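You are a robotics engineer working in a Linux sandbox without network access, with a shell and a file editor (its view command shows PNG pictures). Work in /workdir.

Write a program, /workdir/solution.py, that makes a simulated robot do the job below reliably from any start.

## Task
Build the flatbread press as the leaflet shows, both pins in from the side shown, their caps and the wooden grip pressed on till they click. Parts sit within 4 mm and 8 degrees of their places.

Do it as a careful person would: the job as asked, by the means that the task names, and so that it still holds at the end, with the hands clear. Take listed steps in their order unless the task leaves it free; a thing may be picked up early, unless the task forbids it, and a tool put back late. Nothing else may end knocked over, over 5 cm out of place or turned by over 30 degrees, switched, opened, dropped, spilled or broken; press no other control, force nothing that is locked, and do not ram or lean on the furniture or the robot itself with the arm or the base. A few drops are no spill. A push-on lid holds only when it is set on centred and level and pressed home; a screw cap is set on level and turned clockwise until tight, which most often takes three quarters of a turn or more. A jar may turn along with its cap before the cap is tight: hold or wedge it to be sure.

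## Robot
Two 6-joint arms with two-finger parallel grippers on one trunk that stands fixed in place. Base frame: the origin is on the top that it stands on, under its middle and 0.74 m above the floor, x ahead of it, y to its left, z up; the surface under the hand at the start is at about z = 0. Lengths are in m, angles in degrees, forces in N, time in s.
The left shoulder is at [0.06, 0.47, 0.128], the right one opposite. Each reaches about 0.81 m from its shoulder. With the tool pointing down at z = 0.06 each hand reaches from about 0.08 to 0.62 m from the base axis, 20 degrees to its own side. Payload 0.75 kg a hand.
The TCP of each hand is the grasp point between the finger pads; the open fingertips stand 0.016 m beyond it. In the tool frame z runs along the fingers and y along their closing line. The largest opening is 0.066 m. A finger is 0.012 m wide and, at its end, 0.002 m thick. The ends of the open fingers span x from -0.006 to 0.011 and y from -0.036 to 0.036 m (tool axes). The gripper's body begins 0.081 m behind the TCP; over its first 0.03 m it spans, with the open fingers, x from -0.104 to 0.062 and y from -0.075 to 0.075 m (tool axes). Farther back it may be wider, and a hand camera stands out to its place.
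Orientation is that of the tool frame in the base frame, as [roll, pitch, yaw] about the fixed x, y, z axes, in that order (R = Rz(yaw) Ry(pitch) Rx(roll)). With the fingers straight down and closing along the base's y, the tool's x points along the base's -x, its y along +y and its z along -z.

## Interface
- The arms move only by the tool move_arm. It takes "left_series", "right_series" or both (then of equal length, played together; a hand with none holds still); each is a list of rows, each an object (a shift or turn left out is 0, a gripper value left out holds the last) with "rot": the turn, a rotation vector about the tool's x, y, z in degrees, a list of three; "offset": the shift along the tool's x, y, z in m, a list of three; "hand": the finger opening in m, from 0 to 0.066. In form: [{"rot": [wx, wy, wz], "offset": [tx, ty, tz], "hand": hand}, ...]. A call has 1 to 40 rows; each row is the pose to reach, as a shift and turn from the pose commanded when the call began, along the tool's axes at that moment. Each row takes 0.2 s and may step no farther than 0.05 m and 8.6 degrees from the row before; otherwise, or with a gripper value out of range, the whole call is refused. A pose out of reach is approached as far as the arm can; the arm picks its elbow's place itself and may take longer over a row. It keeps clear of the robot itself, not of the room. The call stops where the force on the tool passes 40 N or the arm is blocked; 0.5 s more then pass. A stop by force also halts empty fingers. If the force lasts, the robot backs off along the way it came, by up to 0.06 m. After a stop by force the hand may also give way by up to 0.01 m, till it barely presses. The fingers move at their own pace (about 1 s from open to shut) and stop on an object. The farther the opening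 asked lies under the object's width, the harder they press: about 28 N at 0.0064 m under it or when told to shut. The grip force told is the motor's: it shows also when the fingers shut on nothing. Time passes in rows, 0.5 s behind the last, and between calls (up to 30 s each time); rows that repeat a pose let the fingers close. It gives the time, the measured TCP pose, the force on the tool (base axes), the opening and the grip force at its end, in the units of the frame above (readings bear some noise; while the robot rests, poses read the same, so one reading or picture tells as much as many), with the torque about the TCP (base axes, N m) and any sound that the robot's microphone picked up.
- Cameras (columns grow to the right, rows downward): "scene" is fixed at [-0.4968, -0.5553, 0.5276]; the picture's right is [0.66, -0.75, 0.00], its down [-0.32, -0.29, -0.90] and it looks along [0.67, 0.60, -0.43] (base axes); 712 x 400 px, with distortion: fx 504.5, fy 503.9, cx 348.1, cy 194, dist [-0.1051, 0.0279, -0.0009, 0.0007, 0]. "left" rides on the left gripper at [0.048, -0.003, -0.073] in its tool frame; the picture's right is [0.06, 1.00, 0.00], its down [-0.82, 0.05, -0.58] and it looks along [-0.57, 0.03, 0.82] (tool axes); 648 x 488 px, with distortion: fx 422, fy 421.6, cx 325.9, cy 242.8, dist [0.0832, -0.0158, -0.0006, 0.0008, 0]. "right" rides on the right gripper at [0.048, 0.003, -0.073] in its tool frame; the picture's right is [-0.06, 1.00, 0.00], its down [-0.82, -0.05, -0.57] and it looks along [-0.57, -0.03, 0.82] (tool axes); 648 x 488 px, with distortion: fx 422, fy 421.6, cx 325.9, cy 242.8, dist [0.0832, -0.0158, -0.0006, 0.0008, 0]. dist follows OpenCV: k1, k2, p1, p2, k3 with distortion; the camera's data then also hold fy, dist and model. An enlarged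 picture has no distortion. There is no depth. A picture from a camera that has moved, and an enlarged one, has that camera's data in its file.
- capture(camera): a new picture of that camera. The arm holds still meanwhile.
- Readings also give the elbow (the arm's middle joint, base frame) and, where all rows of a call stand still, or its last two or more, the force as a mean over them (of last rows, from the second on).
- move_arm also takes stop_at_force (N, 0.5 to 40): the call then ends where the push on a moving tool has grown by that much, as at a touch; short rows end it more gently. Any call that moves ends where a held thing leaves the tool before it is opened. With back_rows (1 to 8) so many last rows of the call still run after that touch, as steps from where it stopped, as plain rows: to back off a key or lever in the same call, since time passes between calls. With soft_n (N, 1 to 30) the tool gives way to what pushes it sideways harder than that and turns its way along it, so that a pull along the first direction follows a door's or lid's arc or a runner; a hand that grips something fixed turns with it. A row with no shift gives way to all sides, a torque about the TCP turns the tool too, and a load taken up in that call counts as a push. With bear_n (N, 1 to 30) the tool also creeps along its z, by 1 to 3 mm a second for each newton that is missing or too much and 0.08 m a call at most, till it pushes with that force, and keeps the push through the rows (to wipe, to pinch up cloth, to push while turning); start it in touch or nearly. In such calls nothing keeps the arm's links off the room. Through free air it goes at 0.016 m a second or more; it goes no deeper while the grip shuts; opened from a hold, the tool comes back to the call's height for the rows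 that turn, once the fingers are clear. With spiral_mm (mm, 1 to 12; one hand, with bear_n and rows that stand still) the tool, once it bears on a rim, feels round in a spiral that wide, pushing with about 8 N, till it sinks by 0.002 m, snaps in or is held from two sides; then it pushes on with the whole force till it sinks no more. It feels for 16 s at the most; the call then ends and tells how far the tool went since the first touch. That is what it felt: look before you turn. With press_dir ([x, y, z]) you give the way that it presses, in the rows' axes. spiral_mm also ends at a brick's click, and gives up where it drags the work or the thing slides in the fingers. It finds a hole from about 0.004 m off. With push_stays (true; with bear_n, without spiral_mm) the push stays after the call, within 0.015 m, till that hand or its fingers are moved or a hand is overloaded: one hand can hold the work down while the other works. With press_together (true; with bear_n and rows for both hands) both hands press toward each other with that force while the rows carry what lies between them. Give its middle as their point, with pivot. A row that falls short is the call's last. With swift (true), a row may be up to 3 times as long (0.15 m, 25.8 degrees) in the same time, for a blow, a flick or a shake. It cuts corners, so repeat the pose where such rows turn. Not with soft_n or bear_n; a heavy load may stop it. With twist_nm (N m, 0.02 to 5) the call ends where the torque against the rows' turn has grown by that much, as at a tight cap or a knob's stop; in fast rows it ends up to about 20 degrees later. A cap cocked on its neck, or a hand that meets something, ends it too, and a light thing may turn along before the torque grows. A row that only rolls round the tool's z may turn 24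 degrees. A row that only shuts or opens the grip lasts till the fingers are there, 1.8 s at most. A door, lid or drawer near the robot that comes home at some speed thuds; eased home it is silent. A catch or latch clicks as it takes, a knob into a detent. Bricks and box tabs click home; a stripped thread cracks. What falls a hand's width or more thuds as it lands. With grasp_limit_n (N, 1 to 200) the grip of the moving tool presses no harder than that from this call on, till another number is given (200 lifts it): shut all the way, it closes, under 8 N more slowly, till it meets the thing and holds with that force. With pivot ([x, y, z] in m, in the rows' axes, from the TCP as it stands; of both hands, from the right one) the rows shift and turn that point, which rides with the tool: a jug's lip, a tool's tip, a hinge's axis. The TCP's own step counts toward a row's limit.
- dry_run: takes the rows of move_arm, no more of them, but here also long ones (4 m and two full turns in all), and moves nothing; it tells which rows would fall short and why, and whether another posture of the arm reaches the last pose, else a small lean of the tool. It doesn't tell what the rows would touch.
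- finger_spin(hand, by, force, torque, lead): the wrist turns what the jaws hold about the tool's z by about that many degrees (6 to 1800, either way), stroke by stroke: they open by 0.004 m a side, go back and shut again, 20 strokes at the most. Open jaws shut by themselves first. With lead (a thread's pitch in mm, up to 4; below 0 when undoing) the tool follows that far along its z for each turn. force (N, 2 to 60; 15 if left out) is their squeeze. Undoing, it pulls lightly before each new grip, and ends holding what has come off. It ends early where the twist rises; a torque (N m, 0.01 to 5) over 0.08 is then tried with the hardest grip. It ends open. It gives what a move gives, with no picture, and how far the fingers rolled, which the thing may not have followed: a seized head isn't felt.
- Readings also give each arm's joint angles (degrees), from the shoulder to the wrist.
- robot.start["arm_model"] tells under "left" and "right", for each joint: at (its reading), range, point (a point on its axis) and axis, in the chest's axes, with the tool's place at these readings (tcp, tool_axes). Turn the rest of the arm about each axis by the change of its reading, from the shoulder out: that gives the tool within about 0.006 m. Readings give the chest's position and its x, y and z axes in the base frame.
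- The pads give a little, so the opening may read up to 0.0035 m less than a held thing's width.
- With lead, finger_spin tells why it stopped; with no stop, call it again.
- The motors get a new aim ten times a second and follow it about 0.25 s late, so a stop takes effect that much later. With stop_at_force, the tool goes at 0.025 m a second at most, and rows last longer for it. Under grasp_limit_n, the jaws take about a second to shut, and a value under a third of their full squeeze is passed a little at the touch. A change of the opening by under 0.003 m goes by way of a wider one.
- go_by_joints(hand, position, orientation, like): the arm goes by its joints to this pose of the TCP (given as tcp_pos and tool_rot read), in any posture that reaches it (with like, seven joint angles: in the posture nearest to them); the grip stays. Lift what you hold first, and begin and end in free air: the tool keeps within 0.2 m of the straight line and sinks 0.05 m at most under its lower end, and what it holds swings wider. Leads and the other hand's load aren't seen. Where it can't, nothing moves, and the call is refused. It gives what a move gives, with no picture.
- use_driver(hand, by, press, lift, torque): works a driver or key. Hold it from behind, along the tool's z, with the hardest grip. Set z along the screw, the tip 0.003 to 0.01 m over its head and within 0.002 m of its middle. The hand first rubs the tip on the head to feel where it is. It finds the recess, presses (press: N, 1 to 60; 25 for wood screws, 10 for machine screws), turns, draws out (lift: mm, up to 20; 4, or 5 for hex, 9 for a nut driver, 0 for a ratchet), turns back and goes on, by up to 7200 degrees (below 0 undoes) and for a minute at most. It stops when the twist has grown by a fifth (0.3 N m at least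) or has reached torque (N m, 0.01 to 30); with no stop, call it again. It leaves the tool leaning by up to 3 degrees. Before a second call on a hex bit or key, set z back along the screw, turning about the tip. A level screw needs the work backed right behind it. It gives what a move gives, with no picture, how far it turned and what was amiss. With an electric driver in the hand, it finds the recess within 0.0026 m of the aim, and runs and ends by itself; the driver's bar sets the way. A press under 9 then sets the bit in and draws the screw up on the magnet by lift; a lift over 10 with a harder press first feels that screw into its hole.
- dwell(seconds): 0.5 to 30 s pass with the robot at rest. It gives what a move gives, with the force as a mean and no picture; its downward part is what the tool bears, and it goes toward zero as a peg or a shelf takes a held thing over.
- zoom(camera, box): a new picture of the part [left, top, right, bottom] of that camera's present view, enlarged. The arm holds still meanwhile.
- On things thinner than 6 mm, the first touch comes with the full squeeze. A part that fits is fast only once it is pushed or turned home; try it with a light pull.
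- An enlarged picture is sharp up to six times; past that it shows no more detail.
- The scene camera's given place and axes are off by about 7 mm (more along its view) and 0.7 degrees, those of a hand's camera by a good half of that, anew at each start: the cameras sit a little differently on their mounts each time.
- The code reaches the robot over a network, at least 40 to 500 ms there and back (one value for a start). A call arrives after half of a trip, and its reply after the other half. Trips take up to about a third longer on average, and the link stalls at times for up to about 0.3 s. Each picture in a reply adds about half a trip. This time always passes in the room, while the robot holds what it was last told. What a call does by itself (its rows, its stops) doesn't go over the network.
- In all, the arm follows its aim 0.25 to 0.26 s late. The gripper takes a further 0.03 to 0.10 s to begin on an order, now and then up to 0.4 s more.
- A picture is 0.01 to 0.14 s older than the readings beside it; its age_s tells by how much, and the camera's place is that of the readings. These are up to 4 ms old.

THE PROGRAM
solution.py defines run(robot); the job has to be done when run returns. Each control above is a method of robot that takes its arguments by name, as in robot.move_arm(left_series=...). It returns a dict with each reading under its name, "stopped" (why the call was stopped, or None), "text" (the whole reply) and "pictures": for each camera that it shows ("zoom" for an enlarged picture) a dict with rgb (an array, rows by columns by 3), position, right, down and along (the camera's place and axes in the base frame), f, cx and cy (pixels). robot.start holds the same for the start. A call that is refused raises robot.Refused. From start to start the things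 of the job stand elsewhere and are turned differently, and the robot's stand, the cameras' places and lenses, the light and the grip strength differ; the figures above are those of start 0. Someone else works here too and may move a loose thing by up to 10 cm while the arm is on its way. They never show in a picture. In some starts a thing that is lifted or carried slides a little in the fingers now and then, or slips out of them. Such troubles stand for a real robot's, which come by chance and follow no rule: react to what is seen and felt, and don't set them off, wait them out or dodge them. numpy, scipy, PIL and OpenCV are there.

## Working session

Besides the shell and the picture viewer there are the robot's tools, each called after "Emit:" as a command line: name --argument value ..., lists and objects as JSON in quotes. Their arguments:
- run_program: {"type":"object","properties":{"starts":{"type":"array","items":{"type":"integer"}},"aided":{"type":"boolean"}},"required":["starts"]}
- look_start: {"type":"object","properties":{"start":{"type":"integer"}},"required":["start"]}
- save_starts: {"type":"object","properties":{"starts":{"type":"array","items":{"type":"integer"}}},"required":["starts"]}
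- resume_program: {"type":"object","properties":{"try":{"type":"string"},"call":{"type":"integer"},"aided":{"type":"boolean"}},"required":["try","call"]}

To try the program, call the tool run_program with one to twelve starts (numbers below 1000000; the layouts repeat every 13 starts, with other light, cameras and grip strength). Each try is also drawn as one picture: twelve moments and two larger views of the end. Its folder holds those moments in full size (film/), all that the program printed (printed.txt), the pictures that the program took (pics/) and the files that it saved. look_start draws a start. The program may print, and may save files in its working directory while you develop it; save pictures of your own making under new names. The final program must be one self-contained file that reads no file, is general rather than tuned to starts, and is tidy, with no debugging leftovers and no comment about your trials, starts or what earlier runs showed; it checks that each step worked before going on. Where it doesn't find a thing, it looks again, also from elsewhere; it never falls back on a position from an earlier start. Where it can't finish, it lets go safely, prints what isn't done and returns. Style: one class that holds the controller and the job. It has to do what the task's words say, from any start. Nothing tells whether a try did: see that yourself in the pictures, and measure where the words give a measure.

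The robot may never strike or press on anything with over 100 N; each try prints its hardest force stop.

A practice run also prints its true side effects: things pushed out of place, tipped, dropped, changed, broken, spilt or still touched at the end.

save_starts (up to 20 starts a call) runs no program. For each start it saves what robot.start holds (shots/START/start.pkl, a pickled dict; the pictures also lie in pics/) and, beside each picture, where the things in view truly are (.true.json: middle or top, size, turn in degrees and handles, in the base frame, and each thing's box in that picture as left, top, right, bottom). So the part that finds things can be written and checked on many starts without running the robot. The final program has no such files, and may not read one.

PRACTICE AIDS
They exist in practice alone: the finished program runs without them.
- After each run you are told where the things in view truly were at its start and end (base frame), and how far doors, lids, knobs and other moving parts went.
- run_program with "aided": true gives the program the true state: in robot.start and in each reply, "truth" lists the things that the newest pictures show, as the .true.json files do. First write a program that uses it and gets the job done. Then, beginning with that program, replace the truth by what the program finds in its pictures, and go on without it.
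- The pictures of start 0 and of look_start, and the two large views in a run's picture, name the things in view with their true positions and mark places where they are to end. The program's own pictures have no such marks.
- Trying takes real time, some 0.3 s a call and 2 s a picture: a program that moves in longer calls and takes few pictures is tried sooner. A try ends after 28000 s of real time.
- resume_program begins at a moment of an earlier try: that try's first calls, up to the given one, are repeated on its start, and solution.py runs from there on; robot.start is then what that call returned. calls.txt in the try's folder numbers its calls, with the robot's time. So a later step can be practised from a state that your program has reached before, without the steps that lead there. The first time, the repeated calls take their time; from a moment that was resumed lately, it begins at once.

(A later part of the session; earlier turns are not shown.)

```bash
cd /workdir; ls; ls src dev runs; wc -l src/*.py dev/*.py; cat solution.py; cat src/a_geom.py src/b_parts.py
```

```text
dev
old
pics
runs
shots
solution.py
src
start0
dev:
__pycache__
a_dead.py
a_model.py
a_room.py
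a_steps.py
a_true.py
basic.py
dbg.py
dims.py
f_base.py
f_fing.py
f_rest.py
load.py
mont.py
offline.py
p1_geom.py
p2_arm.py
p3_vision.py
p4_parts.py
par.py

runs:
002_start1
003_start3
004_start3
005_start3
006_start16
006_start2
007_start16
007_start2
008_start0
009_start14
009_start15
009_start16
009_start17
009_start18
009_start19
009_start20
009_start21
009_start22
009_start23
009_start24
009_start25
010_start0
010_start1
010_start3

src:
a_geom.py
b_parts.py
c_arm.py
d_vision.py
e_move.py
f_look.py
   171 src/a_geom.py
   118 src/b_parts.py
    78 src/c_arm.py
   245 src/d_vision.py
   228 src/e_move.py
   223 src/f_look.py
    24 dev/a_dead.py
    26 dev/a_model.py
    13 dev/a_room.py
    12 dev/a_steps.py
    24 dev/a_true.py
    27 dev/basic.py
    29 dev/dbg.py
    86 dev/dims.py
    17 dev/f_base.py
    33 dev/f_fing.py
    33 dev/f_rest.py
    43 dev/load.py
    13 dev/mont.py
    17 dev/offline.py
   121 dev/p1_geom.py
    40 dev/p2_arm.py
   179 dev/p3_vision.py
    53 dev/p4_parts.py
    32 dev/par.py
  1885 total
exec(open('/workdir/dev/load.py').read())
def run(robot):
    b=Dev(Rec(robot))
    for arm in b.arms: b.park(arm)
    b.calibrate(); b.report('cal'); b.survey(); b.report('survey'); b.save('survey')
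    for name in PARTS[1:]:
        arm=b.arms[int(b.places[name][1,3]<0)]; b.inspect(arm,name)
    b.report('close'); print(time.process_time())
"""Builds the flatbread press with two arms, guided by shapes fitted to the camera pictures."""
from functools import lru_cache
from itertools import accumulate, product
from types import SimpleNamespace as Bag

import cv2
import numpy as np
from scipy.optimize import least_squares
from scipy.spatial import ConvexHull
from scipy.spatial.transform import Rotation

MM = 0.001
DEG = np.pi / 180
EYE = np.eye(4)
inv = np.linalg.inv
norm = np.linalg.norm


# ---------------------------------------------------------------- poses

def pose(position=(0, 0, 0), rotation=np.eye(3)):
    T = np.eye(4)
    T[:3, :3], T[:3, 3] = rotation, position
    return T


def shift(x=0.0, y=0.0, z=0.0):
    """A shift given in millimetres."""
    return pose((x * MM, y * MM, z * MM))


def turn(axis, degrees):
    return from_twist(np.eye(6)[3 + "xyz".index(axis)] * degrees * DEG)


def on_table(x, y, yaw, z=0.0):
    return pose((x, y, z)) @ turn("z", yaw)


def pointing(heading, tilt=0):
    """The tool with its camera facing the heading and its fingers down, leaning ahead by the tilt."""
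    return turn("z", heading) @ turn("y", 180 - tilt)


def apply(T, points):
    return np.asarray(points, float) @ T[..., :3, :3].swapaxes(-1, -2) + (T[:3, 3] if T.ndim == 2 else T[:, None, :3, 3])


def from_twist(v):
    return pose(v[:3], cv2.Rodrigues(np.array(v[3:], float))[0])


def to_twist(T):
    return np.concatenate([T[..., :3, 3], Rotation.from_matrix(T[..., :3, :3]).as_rotvec()], -1)


def apart(A, B):
    """Distance in millimetres and angle in degrees between two poses."""
    twist = to_twist(inv(A) @ B)
    return norm(twist[..., :3], axis=-1) / MM, norm(twist[..., 3:], axis=-1) / DEG


def adjoint(T):
    R = T[:3, :3]
    return np.block([[R, np.cross(T[:3, 3], R.T).T], [np.zeros((3, 3)), R]])


def yaw_of(T):
    return np.arctan2(T[1, 0], T[0, 0]) / DEG


def wrap(degrees):
    return (degrees + 180) % 360 - 180


def unit(v):
    return v / (norm(v, axis=-1, keepdims=True) + 1e-12)


def spread(mm, degrees):
    """Six standard deviations of a pose, from millimetres and degrees."""
    return np.r_[np.ones(3) * mm * MM, np.ones(3) * degrees * DEG]


# ---------------------------------------------------------------- shapes (given in mm)

def solid(points, rounding=0.0, trust=1.0):
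    """A convex body: its planes, and its edges with the normals of the faces beside them."""
    points = np.asarray(points, float) * MM
    hull = ConvexHull(points)
    normals, edges = hull.equations[:, :3], {}
    for i, (corners, neighbours) in enumerate(zip(hull.simplices, hull.neighbors)):
        for k, j in enumerate(neighbours):
            if i < j and normals[i] @ normals[j] < 0.99999:
                a, b = sorted(np.delete(corners, k))
                edges[a, b] = np.r_[points[a], points[b], normals[i], normals[j]]
    first = np.unique(hull.equations.round(5) + 0.0, axis=0, return_index=True)[1]
    return Bag(points=points, planes=hull.equations[first], rounding=rounding * MM, trust=trust,
               edges=np.array([edges[k] for k in sorted(edges)]))


def block(xs, ys, zs, rounding=0.5, trust=1.0):
    return solid(list(product(xs, ys, zs)), rounding, trust)


def lathe(profile, sides, axis="x", trust=1.0):
    """A round or polygonal body from (place along the axis, radius) pairs."""
    angles = (np.arange(sides) + 0.5) * 2 * np.pi / sides
    points = np.array([(h, r * np.cos(a), r * np.sin(a)) for h, r in profile for a in angles])
    return solid(points if axis == "x" else points[:, [1, 2, 0]], trust=trust)


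def rod(a, b, radius):
    u, v = np.linalg.svd([np.subtract(b, a)])[2][1:]
    return solid([end + radius * (u * np.cos(t) + v * np.sin(t)) for end in (a, b) for t in np.arange(10) * np.pi / 5])


def line(points, normal, trust):
    """Edges that lie in a flat face."""
    points = np.asarray(points, float) * MM
    return Bag(edges=np.c_[points[:-1], points[1:], np.tile(normal, (len(points) - 1, 2))], rounding=0.0, trust=trust, planes=None)


def rim(centre, normal, radius, sides=24):
    """The mouth of a level hole."""
    angles = (np.arange(sides + 1) + 0.5)[:, None] * 2 * np.pi / sides
    return line(centre + radius * (np.cos(angles) * np.cross(normal, (0, 0, 1)) + np.sin(angles) * (0, 0, 1)), normal, 0.6)


def shape(*pieces, spacing=0.97):
    """Joins solids and lines into one shape with points strewn along all its edges."""
    rows = []
    for k, piece in enumerate(pieces):
        for a, b, n1, n2 in piece.edges.reshape(-1, 4, 3):
            count = int(norm(b - a) / (spacing * MM)) + 1
            along = (np.arange(count)[:, None] + 0.5) / count
            rest = np.r_[unit(b - a), n1, n2, piece.rounding, piece.trust, k, piece.planes is None]
            rows.append(np.c_[a + along * (b - a), np.tile(rest, (count, 1))])
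    rows = np.vstack(rows)
    n1, n2 = rows[:, 6:9], rows[:, 9:12]
    bend = (n1 * n2).sum(1)
    solids = [(k, piece) for k, piece in enumerate(pieces) if piece.planes is not None]
    skin = np.vstack([piece.points for _, piece in solids] + [rows[:, :3]])
    return Bag(core=rows[:, :3] - rows[:, 12:13] * (n1 + n2) / (1 + bend[:, None]), tangent=rows[:, 3:6], n1=n1, n2=n2,
               rounding=rows[:, 12], trust=rows[:, 13], owner=rows[:, 14], sharp=(bend < 0.8) | (rows[:, 15] > 0),
               solids=solids, skin=skin[np.unique(np.floor(skin / (9 * MM)), axis=0, return_index=True)[1]])


def gap(form, placed, points, far=0.04):
    """How far each point lies outside the placed shape, up to a distance that counts as far."""
    local, result = apply(inv(placed), points), np.full(len(points), far)
    close = np.flatnonzero(((local > form.skin.min(0) - far) & (local < form.skin.max(0) + far)).all(1))
    for _, piece in form.solids:
        box = np.maximum(piece.points.min(0) - local[close], local[close] - piece.points.max(0)).max(1)
        near = close[box < far]
        result[near] = np.minimum(result[near], np.maximum(
            box[box < far], (local[near] @ piece.planes[:, :3].T + piece.planes[:, 3]).max(1)))
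    return result


def hidden(form, eye, points, margin=0.0, owner=None):
    """Which of the points (in the shape's frame) lie behind one of its solids."""
    result = np.zeros(len(points), bool)
    for k, piece in form.solids:
        start = piece.planes[:, :3] @ eye + piece.planes[:, 3] - margin
        slope = (points - eye) @ piece.planes[:, :3].T
        crossing = -start / np.where(np.abs(slope) < 1e-12, 1e-12, slope)
        enter = np.where(slope < 0, crossing, 0).max(1)
        leave = np.where(slope < 0, 1, crossing).min(1)
        result |= (enter < np.minimum(leave, 1)) & (True if owner is None else owner != k)
    return result


# ---------------------------------------------------------------- the parts and the robot (mm)
# Each part's x is its working direction: to the low fork, the lug, the peg, the tip or the bore's mouth.

OPEN = 66
FORK, CHEEK = 96.8, 19.9
LOW_HOLE, HIGH_HOLE, LUG_HOLE = 34.7, 54.1, 14.7
PEG_ROOT, PEG_END, PIN_TIP = 209.4, 235.4, 62.0


def base_shape():
    pieces = [lathe([(8, 78), (10, 80), (18, 80), (20, 78)], 72, "z", trust=0.6)]
    for end, height in ((1, LOW_HOLE), (-1, HIGH_HOLE)):
        pieces.append(block((end * 70, end * 108), (-15.7, 15.7), (8.5, 18), trust=0.3))
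        for side in (1, -1):
            pieces.append(block((end * 85, end * 108.6), (side * 9, side * CHEEK), (8, height + 11.8)))
            pieces.append(rim((end * FORK, side * CHEEK, height), (0, side, 0), 4.5))
    return shape(*pieces)


def plate_shape():
    return shape(lathe([(0, 76), (4.9, 76)], 72, "z"), block((-50.3, 106.8), (-8, 8), (3, 26)),
                 *[rim((FORK, 8 * side, LUG_HOLE), (0, side, 0), 4.5) for side in (1, -1)])


def lever_shape():
    form = shape(block((-10.6, PEG_ROOT), (-8, 8), (-8, 8)),
                 lathe([(PEG_ROOT, 3.7), (PEG_ROOT + 1.4, 5.1), (PEG_END - 1.4, 5.1), (PEG_END, 3.7)], 32),
                 *[rim((0, 8 * side, 0), (0, side, 0), 4.6) for side in (1, -1)])
    form.trust *= np.where((np.abs(form.core[:, 0] - 100 * MM) < 90 * MM), 0.2, 1)    # only its ends tell where it lies lengthwise
    return form


def pin_shape():
    return shape(lathe([(-8, 8.6), (-6.6, 10), (6.6, 10), (8, 8.6)], 32),
                 lathe([(8, 2.8), (9, 3.8), (PIN_TIP - 1, 3.8), (PIN_TIP, 2.8)], 32))


def socket_shape(half, groove, radius, bore, chamfer):
    """An eight-sided cap or grip: a solid piece and a bored piece with a groove between them."""
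    pieces = [lathe([(a, radius - c), (a + c, radius), (b - c, radius), (b, radius - c)], 8)
              for a, b, c in ((-half, groove, chamfer), (groove, half, 0.7))]
    return shape(*pieces, rim((half, 0, 0), (1, 0, 0), bore, 8))


def on_leaflet(across, up):
    """A point of the printed face, from its lower edge's middle; the leaflet's x points to its back."""
    return up * np.cos(60 * DEG), across, 3 + up * np.sin(60 * DEG)


def leaflet_shape():
    rules = [((-200, up), (200, up)) for up in (94, 181, 268)] + [((0, 8), (0, 94))]
    rules += [((across, 94), (across, 268)) for across in (-100, 0, 100)]
    rules += [((-210, 0), (210, 0), (210, 300), (-210, 300), (-210, 0))]
    stand = [(x, y, z) for y in (-210, 210) for x, z in ((2, 0), (152, 262), (193, 0))]
    normal = (-np.sin(60 * DEG), 0, np.cos(60 * DEG))
    return shape(solid(stand, trust=0.0), *[line([on_leaflet(*p) for p in rule], normal, 1.0) for rule in rules], spacing=9)


def finger_pieces(side, opening):
    """One finger and its knuckle at an opening in millimetres, in the tool's frame."""
    tip = [(x, side * (opening / 2 + y), 16) for x in (-0.9, 9) for y in (-0.1, 1.8)]
    root = [(x, side * (opening / 2 + y), -45) for x in (-23.6, 21) for y in (6.3, 29)]
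    knuckle = [(x, side * (opening / 2 + y), z) for y in (9, 45) for x, z in ((19, -33), (28, -45), (28, -70), (3, -70))]
    return solid(tip + root), solid(knuckle, trust=0.0)


@lru_cache(maxsize=None)
def finger_shape(opening):
    return shape(*finger_pieces(1, opening), *finger_pieces(-1, opening), spacing=8)


def fingertip_shape(opening):
    """The fingers with only the outline of their ends to be looked for in pictures."""
    form = shape(*finger_pieces(1, opening), *finger_pieces(-1, opening))
    form.trust, form.sharp = form.trust * (form.core[:, 2] > -30 * MM), np.zeros_like(form.sharp)
    return form


def stand_shape(chains):
    """The trunk with its mast, and the feet of the arms."""
    feet = [rod((x, y, 0), (x, y, top), radius) for x, y in (chain.points[0, :2] / MM for chain in chains)
            for top, radius in ((15, 122), (80, 74), (150, 56))]
    return shape(rod((0, 0, 0), (0, 0, 42), 52), rod((0, 0, 0), (0, 0, 110), 37), rod((0, 0, 100), (-135, 0, 600), 22),
                 *feet, spacing=50)


GRIPPER = shape(block((-26, 26), (-75, 75), (-100, -70)), block((-104, -48), (-24, 24), (-140, -100)),
                block((38, 62), (-11, 11), (-92, -66)), block((-40, 22), (-24, 24), (-150, -100)),
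                block((-22, 22), (-36, 36), (-225, -150)), spacing=14)

# level: height of the part's origin on the table; middle: of its bulk; width: between the fingers;
# colour: bounds of its tones against the table's; area: bounds of its patch seen from above, in mm².
GREY = (-42, -18, 8), (60, 6, 33)
KINDS = {
    "base": Bag(form=base_shape(), level=0, middle=(0, 0, 20), size=220, width=39.8,
                colour=((-150, -150, 34), (20, -8, 300)), area=(7000, 45000)),
    "plate": Bag(form=plate_shape(), level=0, middle=(3, 0, 8), size=180, width=16, colour=GREY, area=(8000, 28000)),
    "lever": Bag(form=lever_shape(), level=8, middle=(110, 0, 0), size=246, width=16, colour=GREY, area=(1500, 8000)),
    "pin": Bag(form=pin_shape(), level=16, middle=(0, 0, 0), size=70, width=20,
               colour=((-300, -18, 6), (-45, 10, 33)), area=(120, 900)),
    "cap": Bag(form=socket_shape(9, -2.2, 10.55, 4.45, 0.6), level=9.75, middle=(0, 0, 0), size=25, width=19.5,
               colour=((-150, 52, -40), (20, 300, 40)), area=(150, 1400)),
    "grip": Bag(form=socket_shape(34, 6.6, 13, 5.75, 1.4), level=12, middle=(0, 0, 0), size=68, width=24,
                colour=((-80, 13, -70), (20, 48, -10)), area=(900, 3600)),
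    "rest": Bag(form=shape(block((8, 54), (-46, 46), (-16, 3)), block((-12, 74), (-11, 11), (-16, -8)), spacing=9)),
    "leaflet": Bag(form=leaflet_shape()),
}
PARTS = "base", "plate", "low pin", "low cap", "lever", "high pin", "high cap", "grip"


def kind(name):
    return KINDS[name.split()[-1]]


LYING = spread((30, 30, 0.3), (0.3, 0.3, 20))    # how a part may lie on the table
PAD = shift(3.5, 0, 10)                          # the middle of the finger pads' ends
```

```bash
cd /workdir; cat src/c_arm.py src/d_vision.py
```

```text
# ---------------------------------------------------------------- arm kinematics

PLAY = np.array([0.28, 0.56, 0.38, 0.13, 0.15, 0.2]) * DEG    # how far friction lets each joint trail its aim
STIFFNESS = np.array([1.0, 2.5, 2.6, 1.6, 0.5, 0.5]) / DEG    # of the joints, in N m for each radian


def read_pose(reply, hand):
    return pose(reply[hand + "_tcp_pos"], Rotation.from_euler("xyz", reply[hand + "_tool_rot"], degrees=True).as_matrix())


def make_chain(start, hand):
    """The arm's six working joints as lines in the base frame, at the start's readings."""
    model = start["arm_model"][hand]
    chest = pose(start["chest position"], np.array(start["chest axes"]).T)
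    used = [k for k, (low, high) in enumerate(model["range"]) if high > low]
    points = apply(chest, np.array(model["point"])[used])
    axes = unit(np.array(model["axis"])[used] @ chest[:3, :3].T)
    twists = np.zeros((6, 4, 4))
    twists[:, :3, :3], twists[:, :3, 3] = np.cross(np.eye(3), axes[:, None]), np.cross(points, axes)
    shoulder, elbow, wrist = points[[1, 2, 4]] / MM
    bones = [(k, shape(rod(a, b, 38), spacing=25)) for k, a, b in ((1, (shoulder + elbow) / 2, elbow), (2, elbow, wrist))]
    return Bag(used=used, at=np.array(model["at"])[used] * DEG, limits=np.array(model["range"])[used].T * DEG,
               points=points, axes=axes, twists=twists, bones=bones, tool=read_pose(start, hand))


def forward(chain, joints):
    """The tool's pose and the motion of each link, for one set of joint angles or many."""
    angle = (joints - chain.at)[..., None, None]
    steps = EYE + np.sin(angle) * chain.twists + (1 - np.cos(angle)) * (chain.twists @ chain.twists)
    links = np.array(list(accumulate(np.moveaxis(steps, -3, 0), np.matmul)))
    return links[5] @ chain.tool, links


def jacobian(chain, joints):
    """The tool's twist, in its own axes, for a turn of each joint."""
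    tool, links = forward(chain, joints)
    local = np.moveaxis(inv(tool) @ links, 0, -3)
    axes, points = ((local[..., :3, :3] @ v[..., None])[..., 0] for v in (chain.axes, chain.points))
    return np.concatenate([np.cross(points + local[..., :3, 3], axes), axes], -1).swapaxes(-1, -2)


def solve_joints(chain, goals, joints):
    """Joint angles near the given ones that put the tool at each goal, and whether they do."""
    joints = joints + np.zeros(goals.shape[:-2] + (6,))
    for _ in range(16):
        error = to_twist(inv(forward(chain, joints)[0]) @ goals)
        found = np.abs(error).max(-1) < 2e-5
        if found.all():
            break
        J = jacobian(chain, joints)
        step = np.linalg.solve(J.swapaxes(-1, -2) @ J + 1e-6 * np.eye(6), J.swapaxes(-1, -2) @ error[..., None])[..., 0]
        joints = joints + step / np.maximum(1, np.abs(step).max(-1, keepdims=True) / 0.3)
    return joints, found


def first_guess(chain, goals):
    """An elbow-up posture turned toward each goal."""
    joints = np.tile(np.array([0, 0, 80, 0, 100, 0]) * DEG, (len(goals), 1))
    wrist = apply(goals @ inv(chain.tool), chain.points[4:5])[:, 0] - chain.points[0]
    joints[:, 0] = np.arctan2(wrist[:, 1], wrist[:, 0]) * chain.axes[0, 2]
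    rest = inv(forward(chain, joints)[0]) @ goals
    joints[:, 5] = np.arctan2(rest[:, 1, 0] - rest[:, 0, 1], rest[:, 0, 0] + rest[:, 1, 1]) * (chain.axes[5] @ chain.tool[:3, 2])
    return joints


def freedom(chain, joints):
    """Degrees left to the nearest joint limit, or to a stretched elbow or wrist."""
    low, high = chain.limits + np.array([[0, 0, 18, 75, 0, 0], [0, 0, 0, -75, 0, 0]]) * DEG
    low[4] = 12 * DEG
    return np.minimum(joints - low, high - joints).min(-1) / DEG


def between(corners, step=1.5):
    """Joint angles along straight stretches between the corners, a few degrees apart."""
    return np.vstack([corners[:1]] + [np.linspace(a, b, int(np.abs(b - a).max() / (step * DEG)) + 2)[1:]
                                      for a, b in zip(corners, corners[1:])])


# ---------------------------------------------------------------- pictures

TABLE_GRID = np.mgrid[-40:70, -50:50, 0:1].reshape(3, 110, 100).transpose(1, 2, 0) * 0.01


def camera_pose(picture):
    u, _, vt = np.linalg.svd(np.c_[picture["right"], picture["down"], picture["along"]])
    return pose(picture["position"], u @ vt)


def make_view(picture, rig, mount, **more):
    """A picture with its lens, and its camera's place on the rig (a hand or the room) that carries it."""
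    image = cv2.GaussianBlur(picture["rgb"].astype(np.float32), (0, 0), 0.8)
    return Bag(rig=rig, mount=mount, image=image, size=image.shape[1::-1],
               focal=np.array([picture["f"], picture.get("fy", picture["f"])]),
               centre=np.array([picture["cx"], picture["cy"]]), dist=np.array(picture.get("dist", np.zeros(5)), float), **more)


def tones(rgb):
    """Lightness, redness and blueness on a scale on which shadows count for little."""
    return np.log(rgb + 20) @ np.array([[25, 130, 0], [25, -130, -130], [25, 0, 130]], np.float32)


def project(view, points):
    """Pixels of points given in the camera's frame."""
    flat = np.clip(points[..., :2] / np.maximum(points[..., 2:], 1e-3), -1.3, 1.3)
    x, y = flat[..., 0], flat[..., 1]
    k1, k2, p1, p2, k3 = view.dist
    r2 = x * x + y * y
    gain = 1 + r2 * (k1 + r2 * (k2 + r2 * k3))
    bent = np.stack([x * gain + 2 * p1 * x * y + p2 * (r2 + 2 * x * x),
                     y * gain + 2 * p2 * x * y + p1 * (r2 + 2 * y * y)], -1)
    return bent * view.focal + view.centre


def onto_level(view, camera, pixels, height):
    """Where the rays through the pixels meet a level plane, and how far that is from the camera."""
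    flat = cv2.undistortPoints(((np.reshape(pixels, (-1, 2)) - view.centre) / view.focal)[:, None], np.eye(3), view.dist)[:, 0]
    rays = np.c_[flat, np.ones(len(flat))] @ camera[:3, :3].T
    depth = (camera[2, 3] - height) / np.maximum(-rays[:, 2], 0.05)
    return camera[:3, 3] + rays * depth[:, None], depth


def inside(view, pixels, margin=3):
    return ((pixels > margin) & (pixels < np.array(view.size) - 1 - margin)).all(-1)


def sample(image, pixels):
    pixels = np.asarray(pixels, np.float32)
    return cv2.remap(image, pixels[..., 0], pixels[..., 1], cv2.INTER_LINEAR, borderMode=cv2.BORDER_REPLICATE)


def outline(form, view, placed, others=(), most=260):
    """The shape's edge points that the camera sees; poses are in the camera's frame."""
    eye = inv(placed)[:3, 3]
    ray = unit(eye - form.core)
    face1, face2 = (form.n1 * ray).sum(1), (form.n2 * ray).sum(1)
    border = face1 * face2 <= 0
    index = np.flatnonzero((border | (form.sharp & (np.minimum(face1, face2) > 0.12))) & (form.trust > 0))
    shown = inside(view, project(view, apply(placed, form.core[index])))
    share = form.trust[index] @ shown / max(form.trust[index].sum(), 1)
    index = index[shown]
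    index = index[(np.arange(len(index)) * 0.618034) % 1 < 1.5 * most / max(len(index), 1)]
    middle = unit(form.n1[index] + form.n2[index])
    side = unit(np.cross(form.tangent[index], ray[index]))
    side *= np.where((side * middle).sum(1) < 0, -1, 1)[:, None]
    points = form.core[index] + form.rounding[index, None] * np.where(border[index, None], side, middle)
    seen = ~hidden(form, eye, points + 0.2 * MM * middle, 0.1 * MM, form.owner[index])
    facing = form.trust[index] @ seen
    for other, where, margin in others:
        seen &= ~hidden(other, inv(where)[:3, 3], apply(inv(where) @ placed, points), margin)
    index, points, side = index[seen], points[seen], side[seen]
    pixels = project(view, apply(placed, points))
    normal = unit(project(view, apply(placed, points + 1e-4 * form.tangent[index])) - pixels)[:, ::-1] * (1, -1)
    return Bag(points=points, pixels=pixels, normal=normal, trust=form.trust[index] * np.where(border[index], 1.0, 0.4),
               share=share * form.trust[index].sum() / max(facing, 1))


def find_edges(view, edge, reach):
    """The three best steps of colour across each edge point: their offsets in pixels and their strengths."""
    offsets = np.arange(-reach - 3, reach + 4)
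    along = edge.normal[:, ::-1] * (1, -1)
    across = edge.pixels[:, None] + offsets[:, None] * edge.normal[:, None]
    profile = sum(sample(view.image, across + k * along[:, None]) for k in (-3, -1.5, 0, 1.5, 3)) / 5
    shade = tones(profile)
    step = norm(shade[:, 2:] - shade[:, :-2], axis=2) * inside(view, across[:, 1:-1], 0)
    here = step[:, 2:-2]
    strength = np.where((here >= step[:, 1:-3]) & (here > step[:, 3:-1]), here, 0)
    best = np.argsort(-strength, axis=1)[:, :3]
    strength = np.take_along_axis(strength, best, 1)
    worth = np.clip((strength - 2.5) / 9, 0, 1) * (strength / np.maximum(strength[:, :1], 1e-6)) ** 0.75
    window = best[..., None] + np.arange(5)
    rise = ((profile[:, 2:] - profile[:, :-2]) ** 2).sum(2)[np.arange(len(across))[:, None, None], window] ** 1.5 + 1e-6
    return (rise * offsets[1 + window]).sum(2) / rise.sum(2), worth


def fit_poses(poses, views, ties, reaches):
    """Moves the named poses till the edges of each view's bodies lie on those in its picture.

    A view's bodies are (pose name, shape, margin); one with a margin only hides others.
    ties: (name, parent name or None, expected pose in the parent, spread).
    reaches: how far to look for an edge in each round, in mm.
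    Gives the poses, each body's share of matched edge points, and the covariance.
    """
    poses, column = dict(poses), {name: 6 * k for k, name in enumerate(poses)}
    for reach_mm in reaches:
        groups = []
        for view in views:
            camera = inv(poses[view.rig] @ view.mount)
            for body in view.bodies:
                name, form, margin = body
                if margin is not None:
                    continue
                others = [(b[1], camera @ poses[b[0]], b[2] or 0.3 * MM) for b in view.bodies if b is not body]
                edge = outline(form, view, camera @ poses[name], others)
                if len(edge.points) > 5:
                    scale = view.focal[0] * MM / np.median(apply(camera @ poses[name], edge.points)[:, 2])
                    reach = int(np.clip(reach_mm * scale, 3, 70))
                    groups.append((view, name, edge, scale, reach, *find_edges(view, edge, reach)))
        for narrow in (0.6, 0.4, 0.25, 0.17):
            H, g = np.zeros((6 * len(poses),) * 2), np.zeros(6 * len(poses))
            matched = {name: np.zeros(2) for name in poses}
            for view, name, edge, scale, reach, offsets, worth in groups:
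                placed = inv(poses[view.rig] @ view.mount) @ poses[name]
                points = apply(placed, edge.points)
                miss = offsets - ((project(view, points) - edge.pixels) * edge.normal).sum(1)[:, None]
                noise = np.hypot(0.4, 0.12 * scale)
                weight = worth / (1 + (miss / max(narrow * reach, 1.5 * noise)) ** 2) ** 2
                pick = np.arange(len(miss)), weight.argmax(1)
                matched[name] += edge.trust @ ((worth[pick] > 0.15) & (np.abs(miss[pick]) < 3 * noise)), edge.trust.sum()
                weight = weight[pick] * edge.trust * min(1, 60 / len(miss)) / noise ** 2
                pull = np.c_[edge.normal, -(edge.normal * points[:, :2]).sum(1) / points[:, 2]] * view.focal[0] / points[:, 2:]
                J = np.zeros((len(miss), len(g)))
                for key, frame, sign in ((name, placed, 1), (view.rig, inv(view.mount), -1)):
                    local = pull @ frame[:3, :3]
                    J[:, column[key]:column[key] + 6] += sign * np.c_[local, np.cross(apply(inv(frame), points), local)]
                H += J.T @ (J * weight[:, None])
                g += J.T @ (weight * miss[pick])
            for name, parent, expected, sigma in ties:
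                relative = inv(poses[parent]) @ poses[name] if parent else poses[name]
                J = np.zeros((6, len(g)))
                J[:, column[name]:column[name] + 6] = np.eye(6)
                if parent:
                    J[:, column[parent]:column[parent] + 6] = -adjoint(inv(relative))
                error = inv(expected) @ relative
                J[:3] = error[:3, :3] @ J[:3]
                H += J.T @ (J / sigma[:, None] ** 2)
                g -= J.T @ (to_twist(error) / sigma ** 2)
            step = np.linalg.solve(H, g)
            poses = {name: T @ from_twist(step[column[name]:column[name] + 6]) for name, T in poses.items()}
    covariance = inv(H)
    return Bag(poses=poses, match={name: hits / max(total, 8) for name, (hits, total) in matched.items()},
               covariance={name: covariance[k:k + 6, k:k + 6] for name, k in column.items()})


def edge_maps(view, shrink):
    """For eight directions, how clearly an edge runs near each pixel of the shrunk picture."""
    small = tones(cv2.resize(view.image, None, fx=1 / shrink, fy=1 / shrink, interpolation=cv2.INTER_AREA))
    gx, gy = (cv2.Sobel(small, cv2.CV_32F, *order, scale=0.25) for order in ((1, 0), (0, 1)))
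    maps = []
    for angle in np.arange(8) * np.pi / 8:
        across = norm(gx * np.cos(angle) + gy * np.sin(angle), axis=2)
        along = norm(gy * np.cos(angle) - gx * np.sin(angle), axis=2)
        clear = np.sqrt(np.clip((across - 1.5 * along - 3) / 50, 0, 1)).astype(np.float32)
        maps.append(cv2.GaussianBlur(cv2.dilate(clear, np.ones((3, 3))), (0, 0), 1.0))
    return np.array(maps)


def direction_bins(normal):
    return np.round(np.arctan2(normal[..., 1], normal[..., 0]) * 8 / np.pi).astype(int) % 8


def best_slide(maps, shrink, edge, radius):
    """The shift in pixels, up to the radius, that lays an outline best on the picture's edges, and its score."""
    r = int(radius / shrink) + 1
    padded = np.pad(maps, ((0, 0), (r, r + 1), (r, r + 1)))
    total = np.zeros((2 * r + 1, 2 * r + 1), np.float32)
    for k, (u, v), trust in zip(direction_bins(edge.normal), (edge.pixels / shrink).astype(int), edge.trust):
        total += trust * padded[k, v:v + 2 * r + 1, u:u + 2 * r + 1]
    v, u = np.unravel_index(total.argmax(), total.shape)
    return np.array([u - r, v - r]) * shrink, total.max() / max(edge.trust.sum(), 8)


def free_pixels(view):
    """The picture's pixels that the hand's own fingers leave free."""
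    rows, columns = np.mgrid[2:view.size[1]:4, 2:view.size[0]:4]
    rays = np.c_[(np.c_[columns.ravel(), rows.ravel()] - view.centre) / view.focal, np.ones(rows.size)]
    covered = hidden(finger_shape(round(view.width)), view.mount[:3, 3], apply(view.mount, rays), 2 * MM)
    return cv2.resize(covered.reshape(rows.shape).astype(np.uint8), view.size) == 0


def against_table(view):
    """The picture's tones less those of the table, which is the yellowest wide surface in it."""
    shade = tones(view.image)
    free = shade[free_pixels(view)][::7]
    return shade - np.median(free[np.abs(free[:, 2] - np.percentile(free[:, 2], 25)) < 3], 0)


def patches(view, camera, part):
    """Where on the table the patches lie that have a part's colour and about its size, largest first."""
    shade = against_table(view)
    mask = ((shade > part.colour[0]) & (shade < part.colour[1])).all(2) & free_pixels(view)
    _, _, stats, centres = cv2.connectedComponentsWithStats(cv2.morphologyEx(mask.astype(np.uint8), cv2.MORPH_OPEN, np.ones((4, 4))))
    if len(stats) == 1:
        return []
    spots, depth = onto_level(view, camera, centres[1:], (part.level + part.middle[2]) * MM)
    area = stats[1:, cv2.CC_STAT_AREA] * (depth / view.focal[0] / MM) ** 2
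    return [spots[k] for k in np.argsort(-area) if part.area[0] < area[k] < part.area[1] and depth[k] < 0.55][:5]


def shows_bore(view, seen, half):
    """Whether the end of a cap or grip that faces the camera has a dark hole; None if no end faces it well."""
    eye = (inv(seen) @ view.mount)[:3, 3]
    if abs(eye[0]) - half * MM < 0.25 * norm(eye):
        return None
    angles = np.arange(16) * np.pi / 8
    rings = [[(np.sign(eye[0]) * half, r * np.cos(a), r * np.sin(a)) for a in angles] for r in (2, 7.5)]
    inner, outer = np.median(tones(sample(view.image, project(view, apply(inv(view.mount) @ seen, np.array(rings) * MM))))[..., 0], 1)
    return outer - inner


def leaflet_place(bare):
    """The leaflet's pose: where its footprint best fills a bay in the map of bare table."""
    cells, best = np.mgrid[-25:26, -25:26, 0:1].reshape(3, 51, 51).transpose(1, 2, 0) * 10, (-np.inf, None)
    for yaw in range(0, 360, 2):
        back, aside, _ = apply(turn("z", -yaw), cells).transpose(2, 0, 1)
        outside = np.maximum(np.abs(back - 70) - 70, np.abs(aside) - 210)
        border = (outside > 3) & (outside < 25) & (back < 120)
        kernel = np.where(outside < -3, -4, border * np.where(np.abs(aside) > 210, 2, 1))
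        score = cv2.filter2D(bare, -1, kernel.astype(np.float32), borderType=cv2.BORDER_CONSTANT)
        if score.max() > best[0]:
            best = score.max(), on_table(*TABLE_GRID.reshape(-1, 3)[score.argmax(), :2], yaw)
    return best[1]


def bare_table(view, camera):
    """Which cells of the table's grid a view shows to be bare."""
    shade = against_table(view)
    plain = (np.abs(shade[..., 1:]) < (12, 7)).all(2) & (shade[..., 0] > -45) & free_pixels(view)
    points = apply(inv(camera), TABLE_GRID)
    pixels = project(view, points)
    shown = inside(view, pixels) & (points[..., 2] > 0.05) & (norm(points, axis=2) < 0.6)
    return sample(cv2.erode(plain.astype(np.float32), np.ones((5, 5))), pixels) * shown
```

```bash
cd /workdir; cat src/e_move.py
```

```text
class PressBuilder:
    """Moves the two arms, keeps track of the parts, and takes the leaflet's steps in their order."""

    def __init__(self, robot):
        self.robot, self.random = robot, np.random.default_rng(0)
        self.arms = []
        for hand in ("left", "right"):
            chain = make_chain(robot.start, hand)
            mount = inv(chain.tool) @ camera_pose(robot.start["pictures"][hand])
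            self.arms.append(Bag(hand=hand, chain=chain, joints=chain.at, aim=chain.at, offsets=np.zeros(6), fix=EYE,
                                 told_mounts=[mount], mount=mount, opening=OPEN, load=None, hold=None))
        self.stand = stand_shape([arm.chain for arm in self.arms])
        self.places = {"leaflet": shift(310)}    # till it is seen, the far side of the table is left to the leaflet
        self.floor = 0.07                        # and till the parts are seen, the hands stay over all of them
        self.views, self.table, self.mounted, self.heard = [], None, [], ""
        self.read(robot.start)

    # ------------------------------------------------------------ the arms

    def read(self, reply):
        for arm in self.arms:
            rough = np.array(reply[arm.hand + "_joint angles"])[arm.chain.used] * DEG
            arm.told = read_pose(reply, arm.hand)
            arm.joints = solve_joints(arm.chain, arm.told, rough)[0]
            arm.width, arm.force = reply[arm.hand + "_grip_width"] / MM, np.array(reply[arm.hand + "_contact_force"])
        self.heard += reply["text"].lower()
        return reply

    def other(self, arm):
        return self.arms[arm is self.arms[0]]

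    def tool(self, arm, joints=None):
        """Where the hand truly is at these joint readings."""
        return forward(arm.chain, (arm.joints if joints is None else joints) + arm.offsets)[0] @ arm.fix

    def solve(self, arm, goals, near=None):
        """Joint readings for true poses of the hand, and the degrees of freedom left there (below 0: out of reach)."""
        goals = np.asarray(goals) @ inv(arm.fix)
        joints, found = solve_joints(arm.chain, goals, first_guess(arm.chain, goals) if near is None else near + arm.offsets)
        return joints - arm.offsets, np.where(found, freedom(arm.chain, joints - arm.offsets), -99)

    def limbs(self, arm, joints, opening):
        """The shapes of an arm with their poses; the fingers and their load come first."""
        tool, links = forward(arm.chain, joints + arm.offsets)
        tool = tool @ arm.fix
        load = [(kind(arm.load).form, tool @ arm.hold)] if arm.load else []
        return [(finger_shape(round(opening)), tool)] + load + [(GRIPPER, tool)] + [(bone, links[k]) for k, bone in arm.chain.bones]

    def clearance(self, arm, joints, opening=None, slack=0, skip=(), partner=None):
        """Free millimetres round the arm in each posture; fingers and load are allowed closer by the slack."""
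        limbs = self.limbs(arm, np.atleast_2d(joints), arm.width if opening is None else opening)
        points = np.concatenate([apply(T, form.skin) for form, T in limbs], 1)
        other = self.other(arm)
        things = [(self.stand, EYE)] + (self.limbs(other, other.joints, other.width) if partner is None else partner)
        things += [(kind(name).form, T) for name, T in self.places.items() if name not in (arm.load, other.load, *skip)]
        flat = points.reshape(-1, 3)
        gaps = np.min([flat[:, 2] - self.floor] + [gap(form, T, flat) for form, T in things], 0).reshape(points.shape[:2]) / MM
        gaps[:, :sum(len(form.skin) for form, _ in limbs[:2 if arm.load else 1])] += slack
        return gaps.min(1)

    def send(self, aims, pace=30, rest=0, **options):
        """Leads the motors' aims along paths of joint angles, given as (arm, path); pace is in mm for each row."""
        tracks = []
        for arm, path in aims:
            path = np.vstack([arm.aim, path])
            poses = forward(arm.chain, path)[0]
            distance, angle = apart(poses[:-1], poses[1:])
            tracks.append((arm, path, np.r_[0, np.cumsum(np.maximum(distance / pace, angle / min(7, pace)) + 1e-9)]))
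        count = int(max(marks[-1] for _, _, marks in tracks)) + 1
        shares = np.minimum(np.arange(1, count + rest + 1) / count, 1)
        for chunk in np.array_split(shares, len(shares) // 41 + 1):
            series = {}
            for arm, path, marks in tracks:
                steps = np.array([np.interp(chunk * marks[-1], marks, column) for column in path.T]).T
                twists = to_twist(inv(forward(arm.chain, arm.aim)[0]) @ forward(arm.chain, steps)[0])
                series[arm.hand + "_series"] = [{"offset": v[:3].tolist(), "rot": (v[3:] / DEG).tolist(),
                                                 "hand": float(arm.opening * MM)} for v in twists]
                arm.aim = steps[-1]
            reply = self.read(self.robot.move_arm(**series, **options))
            if reply["stopped"]:
                for arm, _ in aims:
                    arm.aim = arm.joints
                return False
        return True

    def follow(self, arm, path, pace=30, **options):
        """Takes the joints along a path, with the aim led ahead by the joints' play."""
        lead, aims = arm.aim - arm.joints, []
        for before, joints in zip(np.vstack([arm.joints, path]), path):
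            lead = np.clip(lead + (joints - before) * PLAY / (0.08 * DEG), -PLAY, PLAY)
            aims.append(joints + lead)
        done = self.send([(arm, np.array(aims))], pace, **options)
        arm.aim = arm.joints + np.clip(arm.aim - arm.joints, -PLAY, PLAY)
        return done

    def trace(self, arm, poses, joints):
        """The joint path through a row of poses, or None where it leaves the arm's reach."""
        path = []
        for T in poses:
            joints, free = self.solve(arm, T, joints)
            if free < -6:
                return None
            path.append(joints)

    def glide(self, arm, goal, pace=15, **options):
        """Moves the hand straight to a pose."""
        start = self.tool(arm)
        twist = to_twist(inv(start) @ goal)
        count = int(max(apart(start, goal)) / 8) + 1
        path = self.trace(arm, [start @ from_twist(twist * k / count) for k in range(1, count + 1)], arm.joints)
        if path is None:
            raise RuntimeError(f"the {arm.hand} hand can't reach where it has to go")
        return self.follow(arm, path, pace, **options)

    def settle(self, arm, goal, within=1.0, point=(0, 0, 0), tries=6):
        """Moves straight to a pose and corrects till a point of the hand (mm) is that near its place."""
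        for _ in range(tries):
            distance, angle = apart(self.tool(arm) @ shift(*point), goal @ shift(*point))
            if distance < within and angle < 0.5 + 0.3 * within:
                return True
            if not self.glide(arm, goal, rest=1):
                break
        return False

    def rise(self, arm, height, pace=20):
        return self.glide(arm, shift(z=height) @ self.tool(arm), pace)

    def set_fingers(self, arm, opening, **options):
        arm.opening = min(opening, OPEN)
        self.send([(arm, arm.aim[None])], **options)

    def routes(self, arm, goal):
        """Ways to a posture as rows of corners, from the plainest to ever wider detours."""
        def raised(joints, height):
            lifted, free = self.solve(arm, shift(z=height) @ self.tool(arm, joints), joints)
            return lifted if free > 0 else joints
        yield [goal]
        for first, last in ((50, 0), (0, 50), (50, 50), (110, 50), (50, 110), (120, 120)):
            yield [raised(arm.joints, first), raised(goal, last), goal]
        for width in np.linspace(5, 35, 60):
            first, last = raised(arm.joints, self.random.uniform(0, 120)), raised(goal, self.random.uniform(0, 120))
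            middle = (first + last) / 2 + (self.random.normal(size=6) * (1, 0.6, 0.6, 0.3, 0.5, 2) - (0, 0.5, 0, 0, 0, 0)) * width * DEG
            if freedom(arm.chain, middle) > 0:
                yield [first, middle, last, goal]

    def travel(self, arm, goal, opening=None):
        """Takes the arm to a posture by a way that keeps clear of all that is known."""
        if opening is not None and opening < arm.opening:
            self.set_fingers(arm, opening)
        for _ in range(3):
            need = min(22, self.clearance(arm, [arm.joints, goal]).min()) - 3
            best = (-np.inf, None)
            for corners in self.routes(arm, goal):
                free = self.clearance(arm, between(np.array([arm.joints, *corners]), 2.5)).min()
                best = max(best, (free, corners), key=lambda option: option[0])
                if free >= need:
                    break
            if best[0] < min(need, 6):
                break
            corners = [b for a, b in zip([arm.joints] + best[1], best[1]) if np.abs(b - a).max() > 1e-4]
            if all(self.follow(arm, between(np.array([arm.joints, corner]))[1:], 22 if arm.load else 35, rest=1) for corner in corners):
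                if opening is not None and opening > arm.opening:
                    self.set_fingers(arm, opening)
                return
            self.check_load(arm)
            self.rise(arm, 20)
        raise RuntimeError(f"the {arm.hand} arm finds no clear way")

    def check_load(self, arm):
        pass

    def choose(self, arm, goals, costs, need=20, test=None, **how):
        """Of many poses of the hand, the index and posture of a cheap one that is in reach and clear; or None."""
        joints, free = self.solve(arm, goals)
        costs = costs + np.maximum(0, 20 - free) / 10 + np.abs(joints - arm.joints).max(1) / (400 * DEG)
        order = [k for k in np.argsort(costs) if free[k] > 4]
        for first in range(0, len(order), 12):
            batch = order[first:first + 12]
            for k, free_mm in zip(batch, self.clearance(arm, joints[batch], **how)):
                if free_mm >= need and (test is None or test(k, joints[k])):
                    return k, joints[k]
        return None

    def park(self, arm):
        """Raises the hand and takes it to its own side."""
        x, y, _ = arm.chain.points[0]
        spots = list(product((0.22, 0.16), (0.1, 0, -0.1), (0.2, 0.26)))
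        goals = [pose((x + ahead, y - np.sign(y) * inward, z)) @ pointing(-60 * np.sign(y)) for ahead, inward, z in spots]
        found = self.choose(arm, goals, np.arange(len(goals)) * 0.3, need=30)
        if found:
            self.travel(arm, found[1])

    # ------------------------------------------------------------ looking

    def shoot(self, arm, target=None, span=None):
        """A view from the hand's camera; with a target, enlarged to a span in mm around it."""
        picture = None
        if target is not None:
            lens = make_view(self.robot.start["pictures"][arm.hand], arm.hand, arm.mount)
            point = apply(inv(self.tool(arm) @ arm.mount), target)
            size = np.array(lens.size)
            half = size / size[1] * max(lens.focal[0] * span * MM / 2 / max(point[2], 0.03), size[1] / 8)
            if half[1] < 0.42 * size[1]:
                centre = np.clip(project(lens, point), half, size - half)
                box = np.r_[centre - half, centre + half].round().astype(int).tolist()
                picture = self.robot.zoom(camera=arm.hand, box=box)["pictures"]["zoom"]
        if picture is None:
            picture = self.robot.capture(camera=arm.hand)["pictures"][arm.hand]
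        camera = camera_pose(picture)
        if len(arm.told_mounts) < 12:
            arm.told_mounts.append(inv(arm.told) @ camera)
        arm.joints = solve_joints(arm.chain, camera @ inv(from_twist(to_twist(np.array(arm.told_mounts)).mean(0))), arm.joints)[0]
        return make_view(picture, arm.hand, arm.mount, arm=arm, joints=arm.joints, width=arm.width, told=camera)

    def face(self, arm, target, distance, wish=None, test=None):
        """Brings the hand's camera to look at a point, from about a wished (heading, tilt)."""
        stances = np.array(list(product(range(-180, 180, 15), (-25, -10, 5, 20, 35), (1, 1.25))))
        ray = apply(arm.mount, [(0, -0.18 * far * distance, far * distance) for far in stances[:, 2]])
        goals = np.array([pose(target) @ pointing(heading, tilt) @ pose(-point) for (heading, tilt, _), point in zip(stances, ray)])
        heading, tilt = wish or (stances[:, 0], -10)
        costs = np.abs(wrap(stances[:, 0] - heading)) / 30 + np.abs(stances[:, 1] - tilt) / 20 + 4 * stances[:, 2]
        found = self.choose(arm, goals, costs, need=25, test=test, opening=None if arm.load else OPEN)
        if found:
            self.travel(arm, found[1], None if arm.load else OPEN)
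        return bool(found)
```

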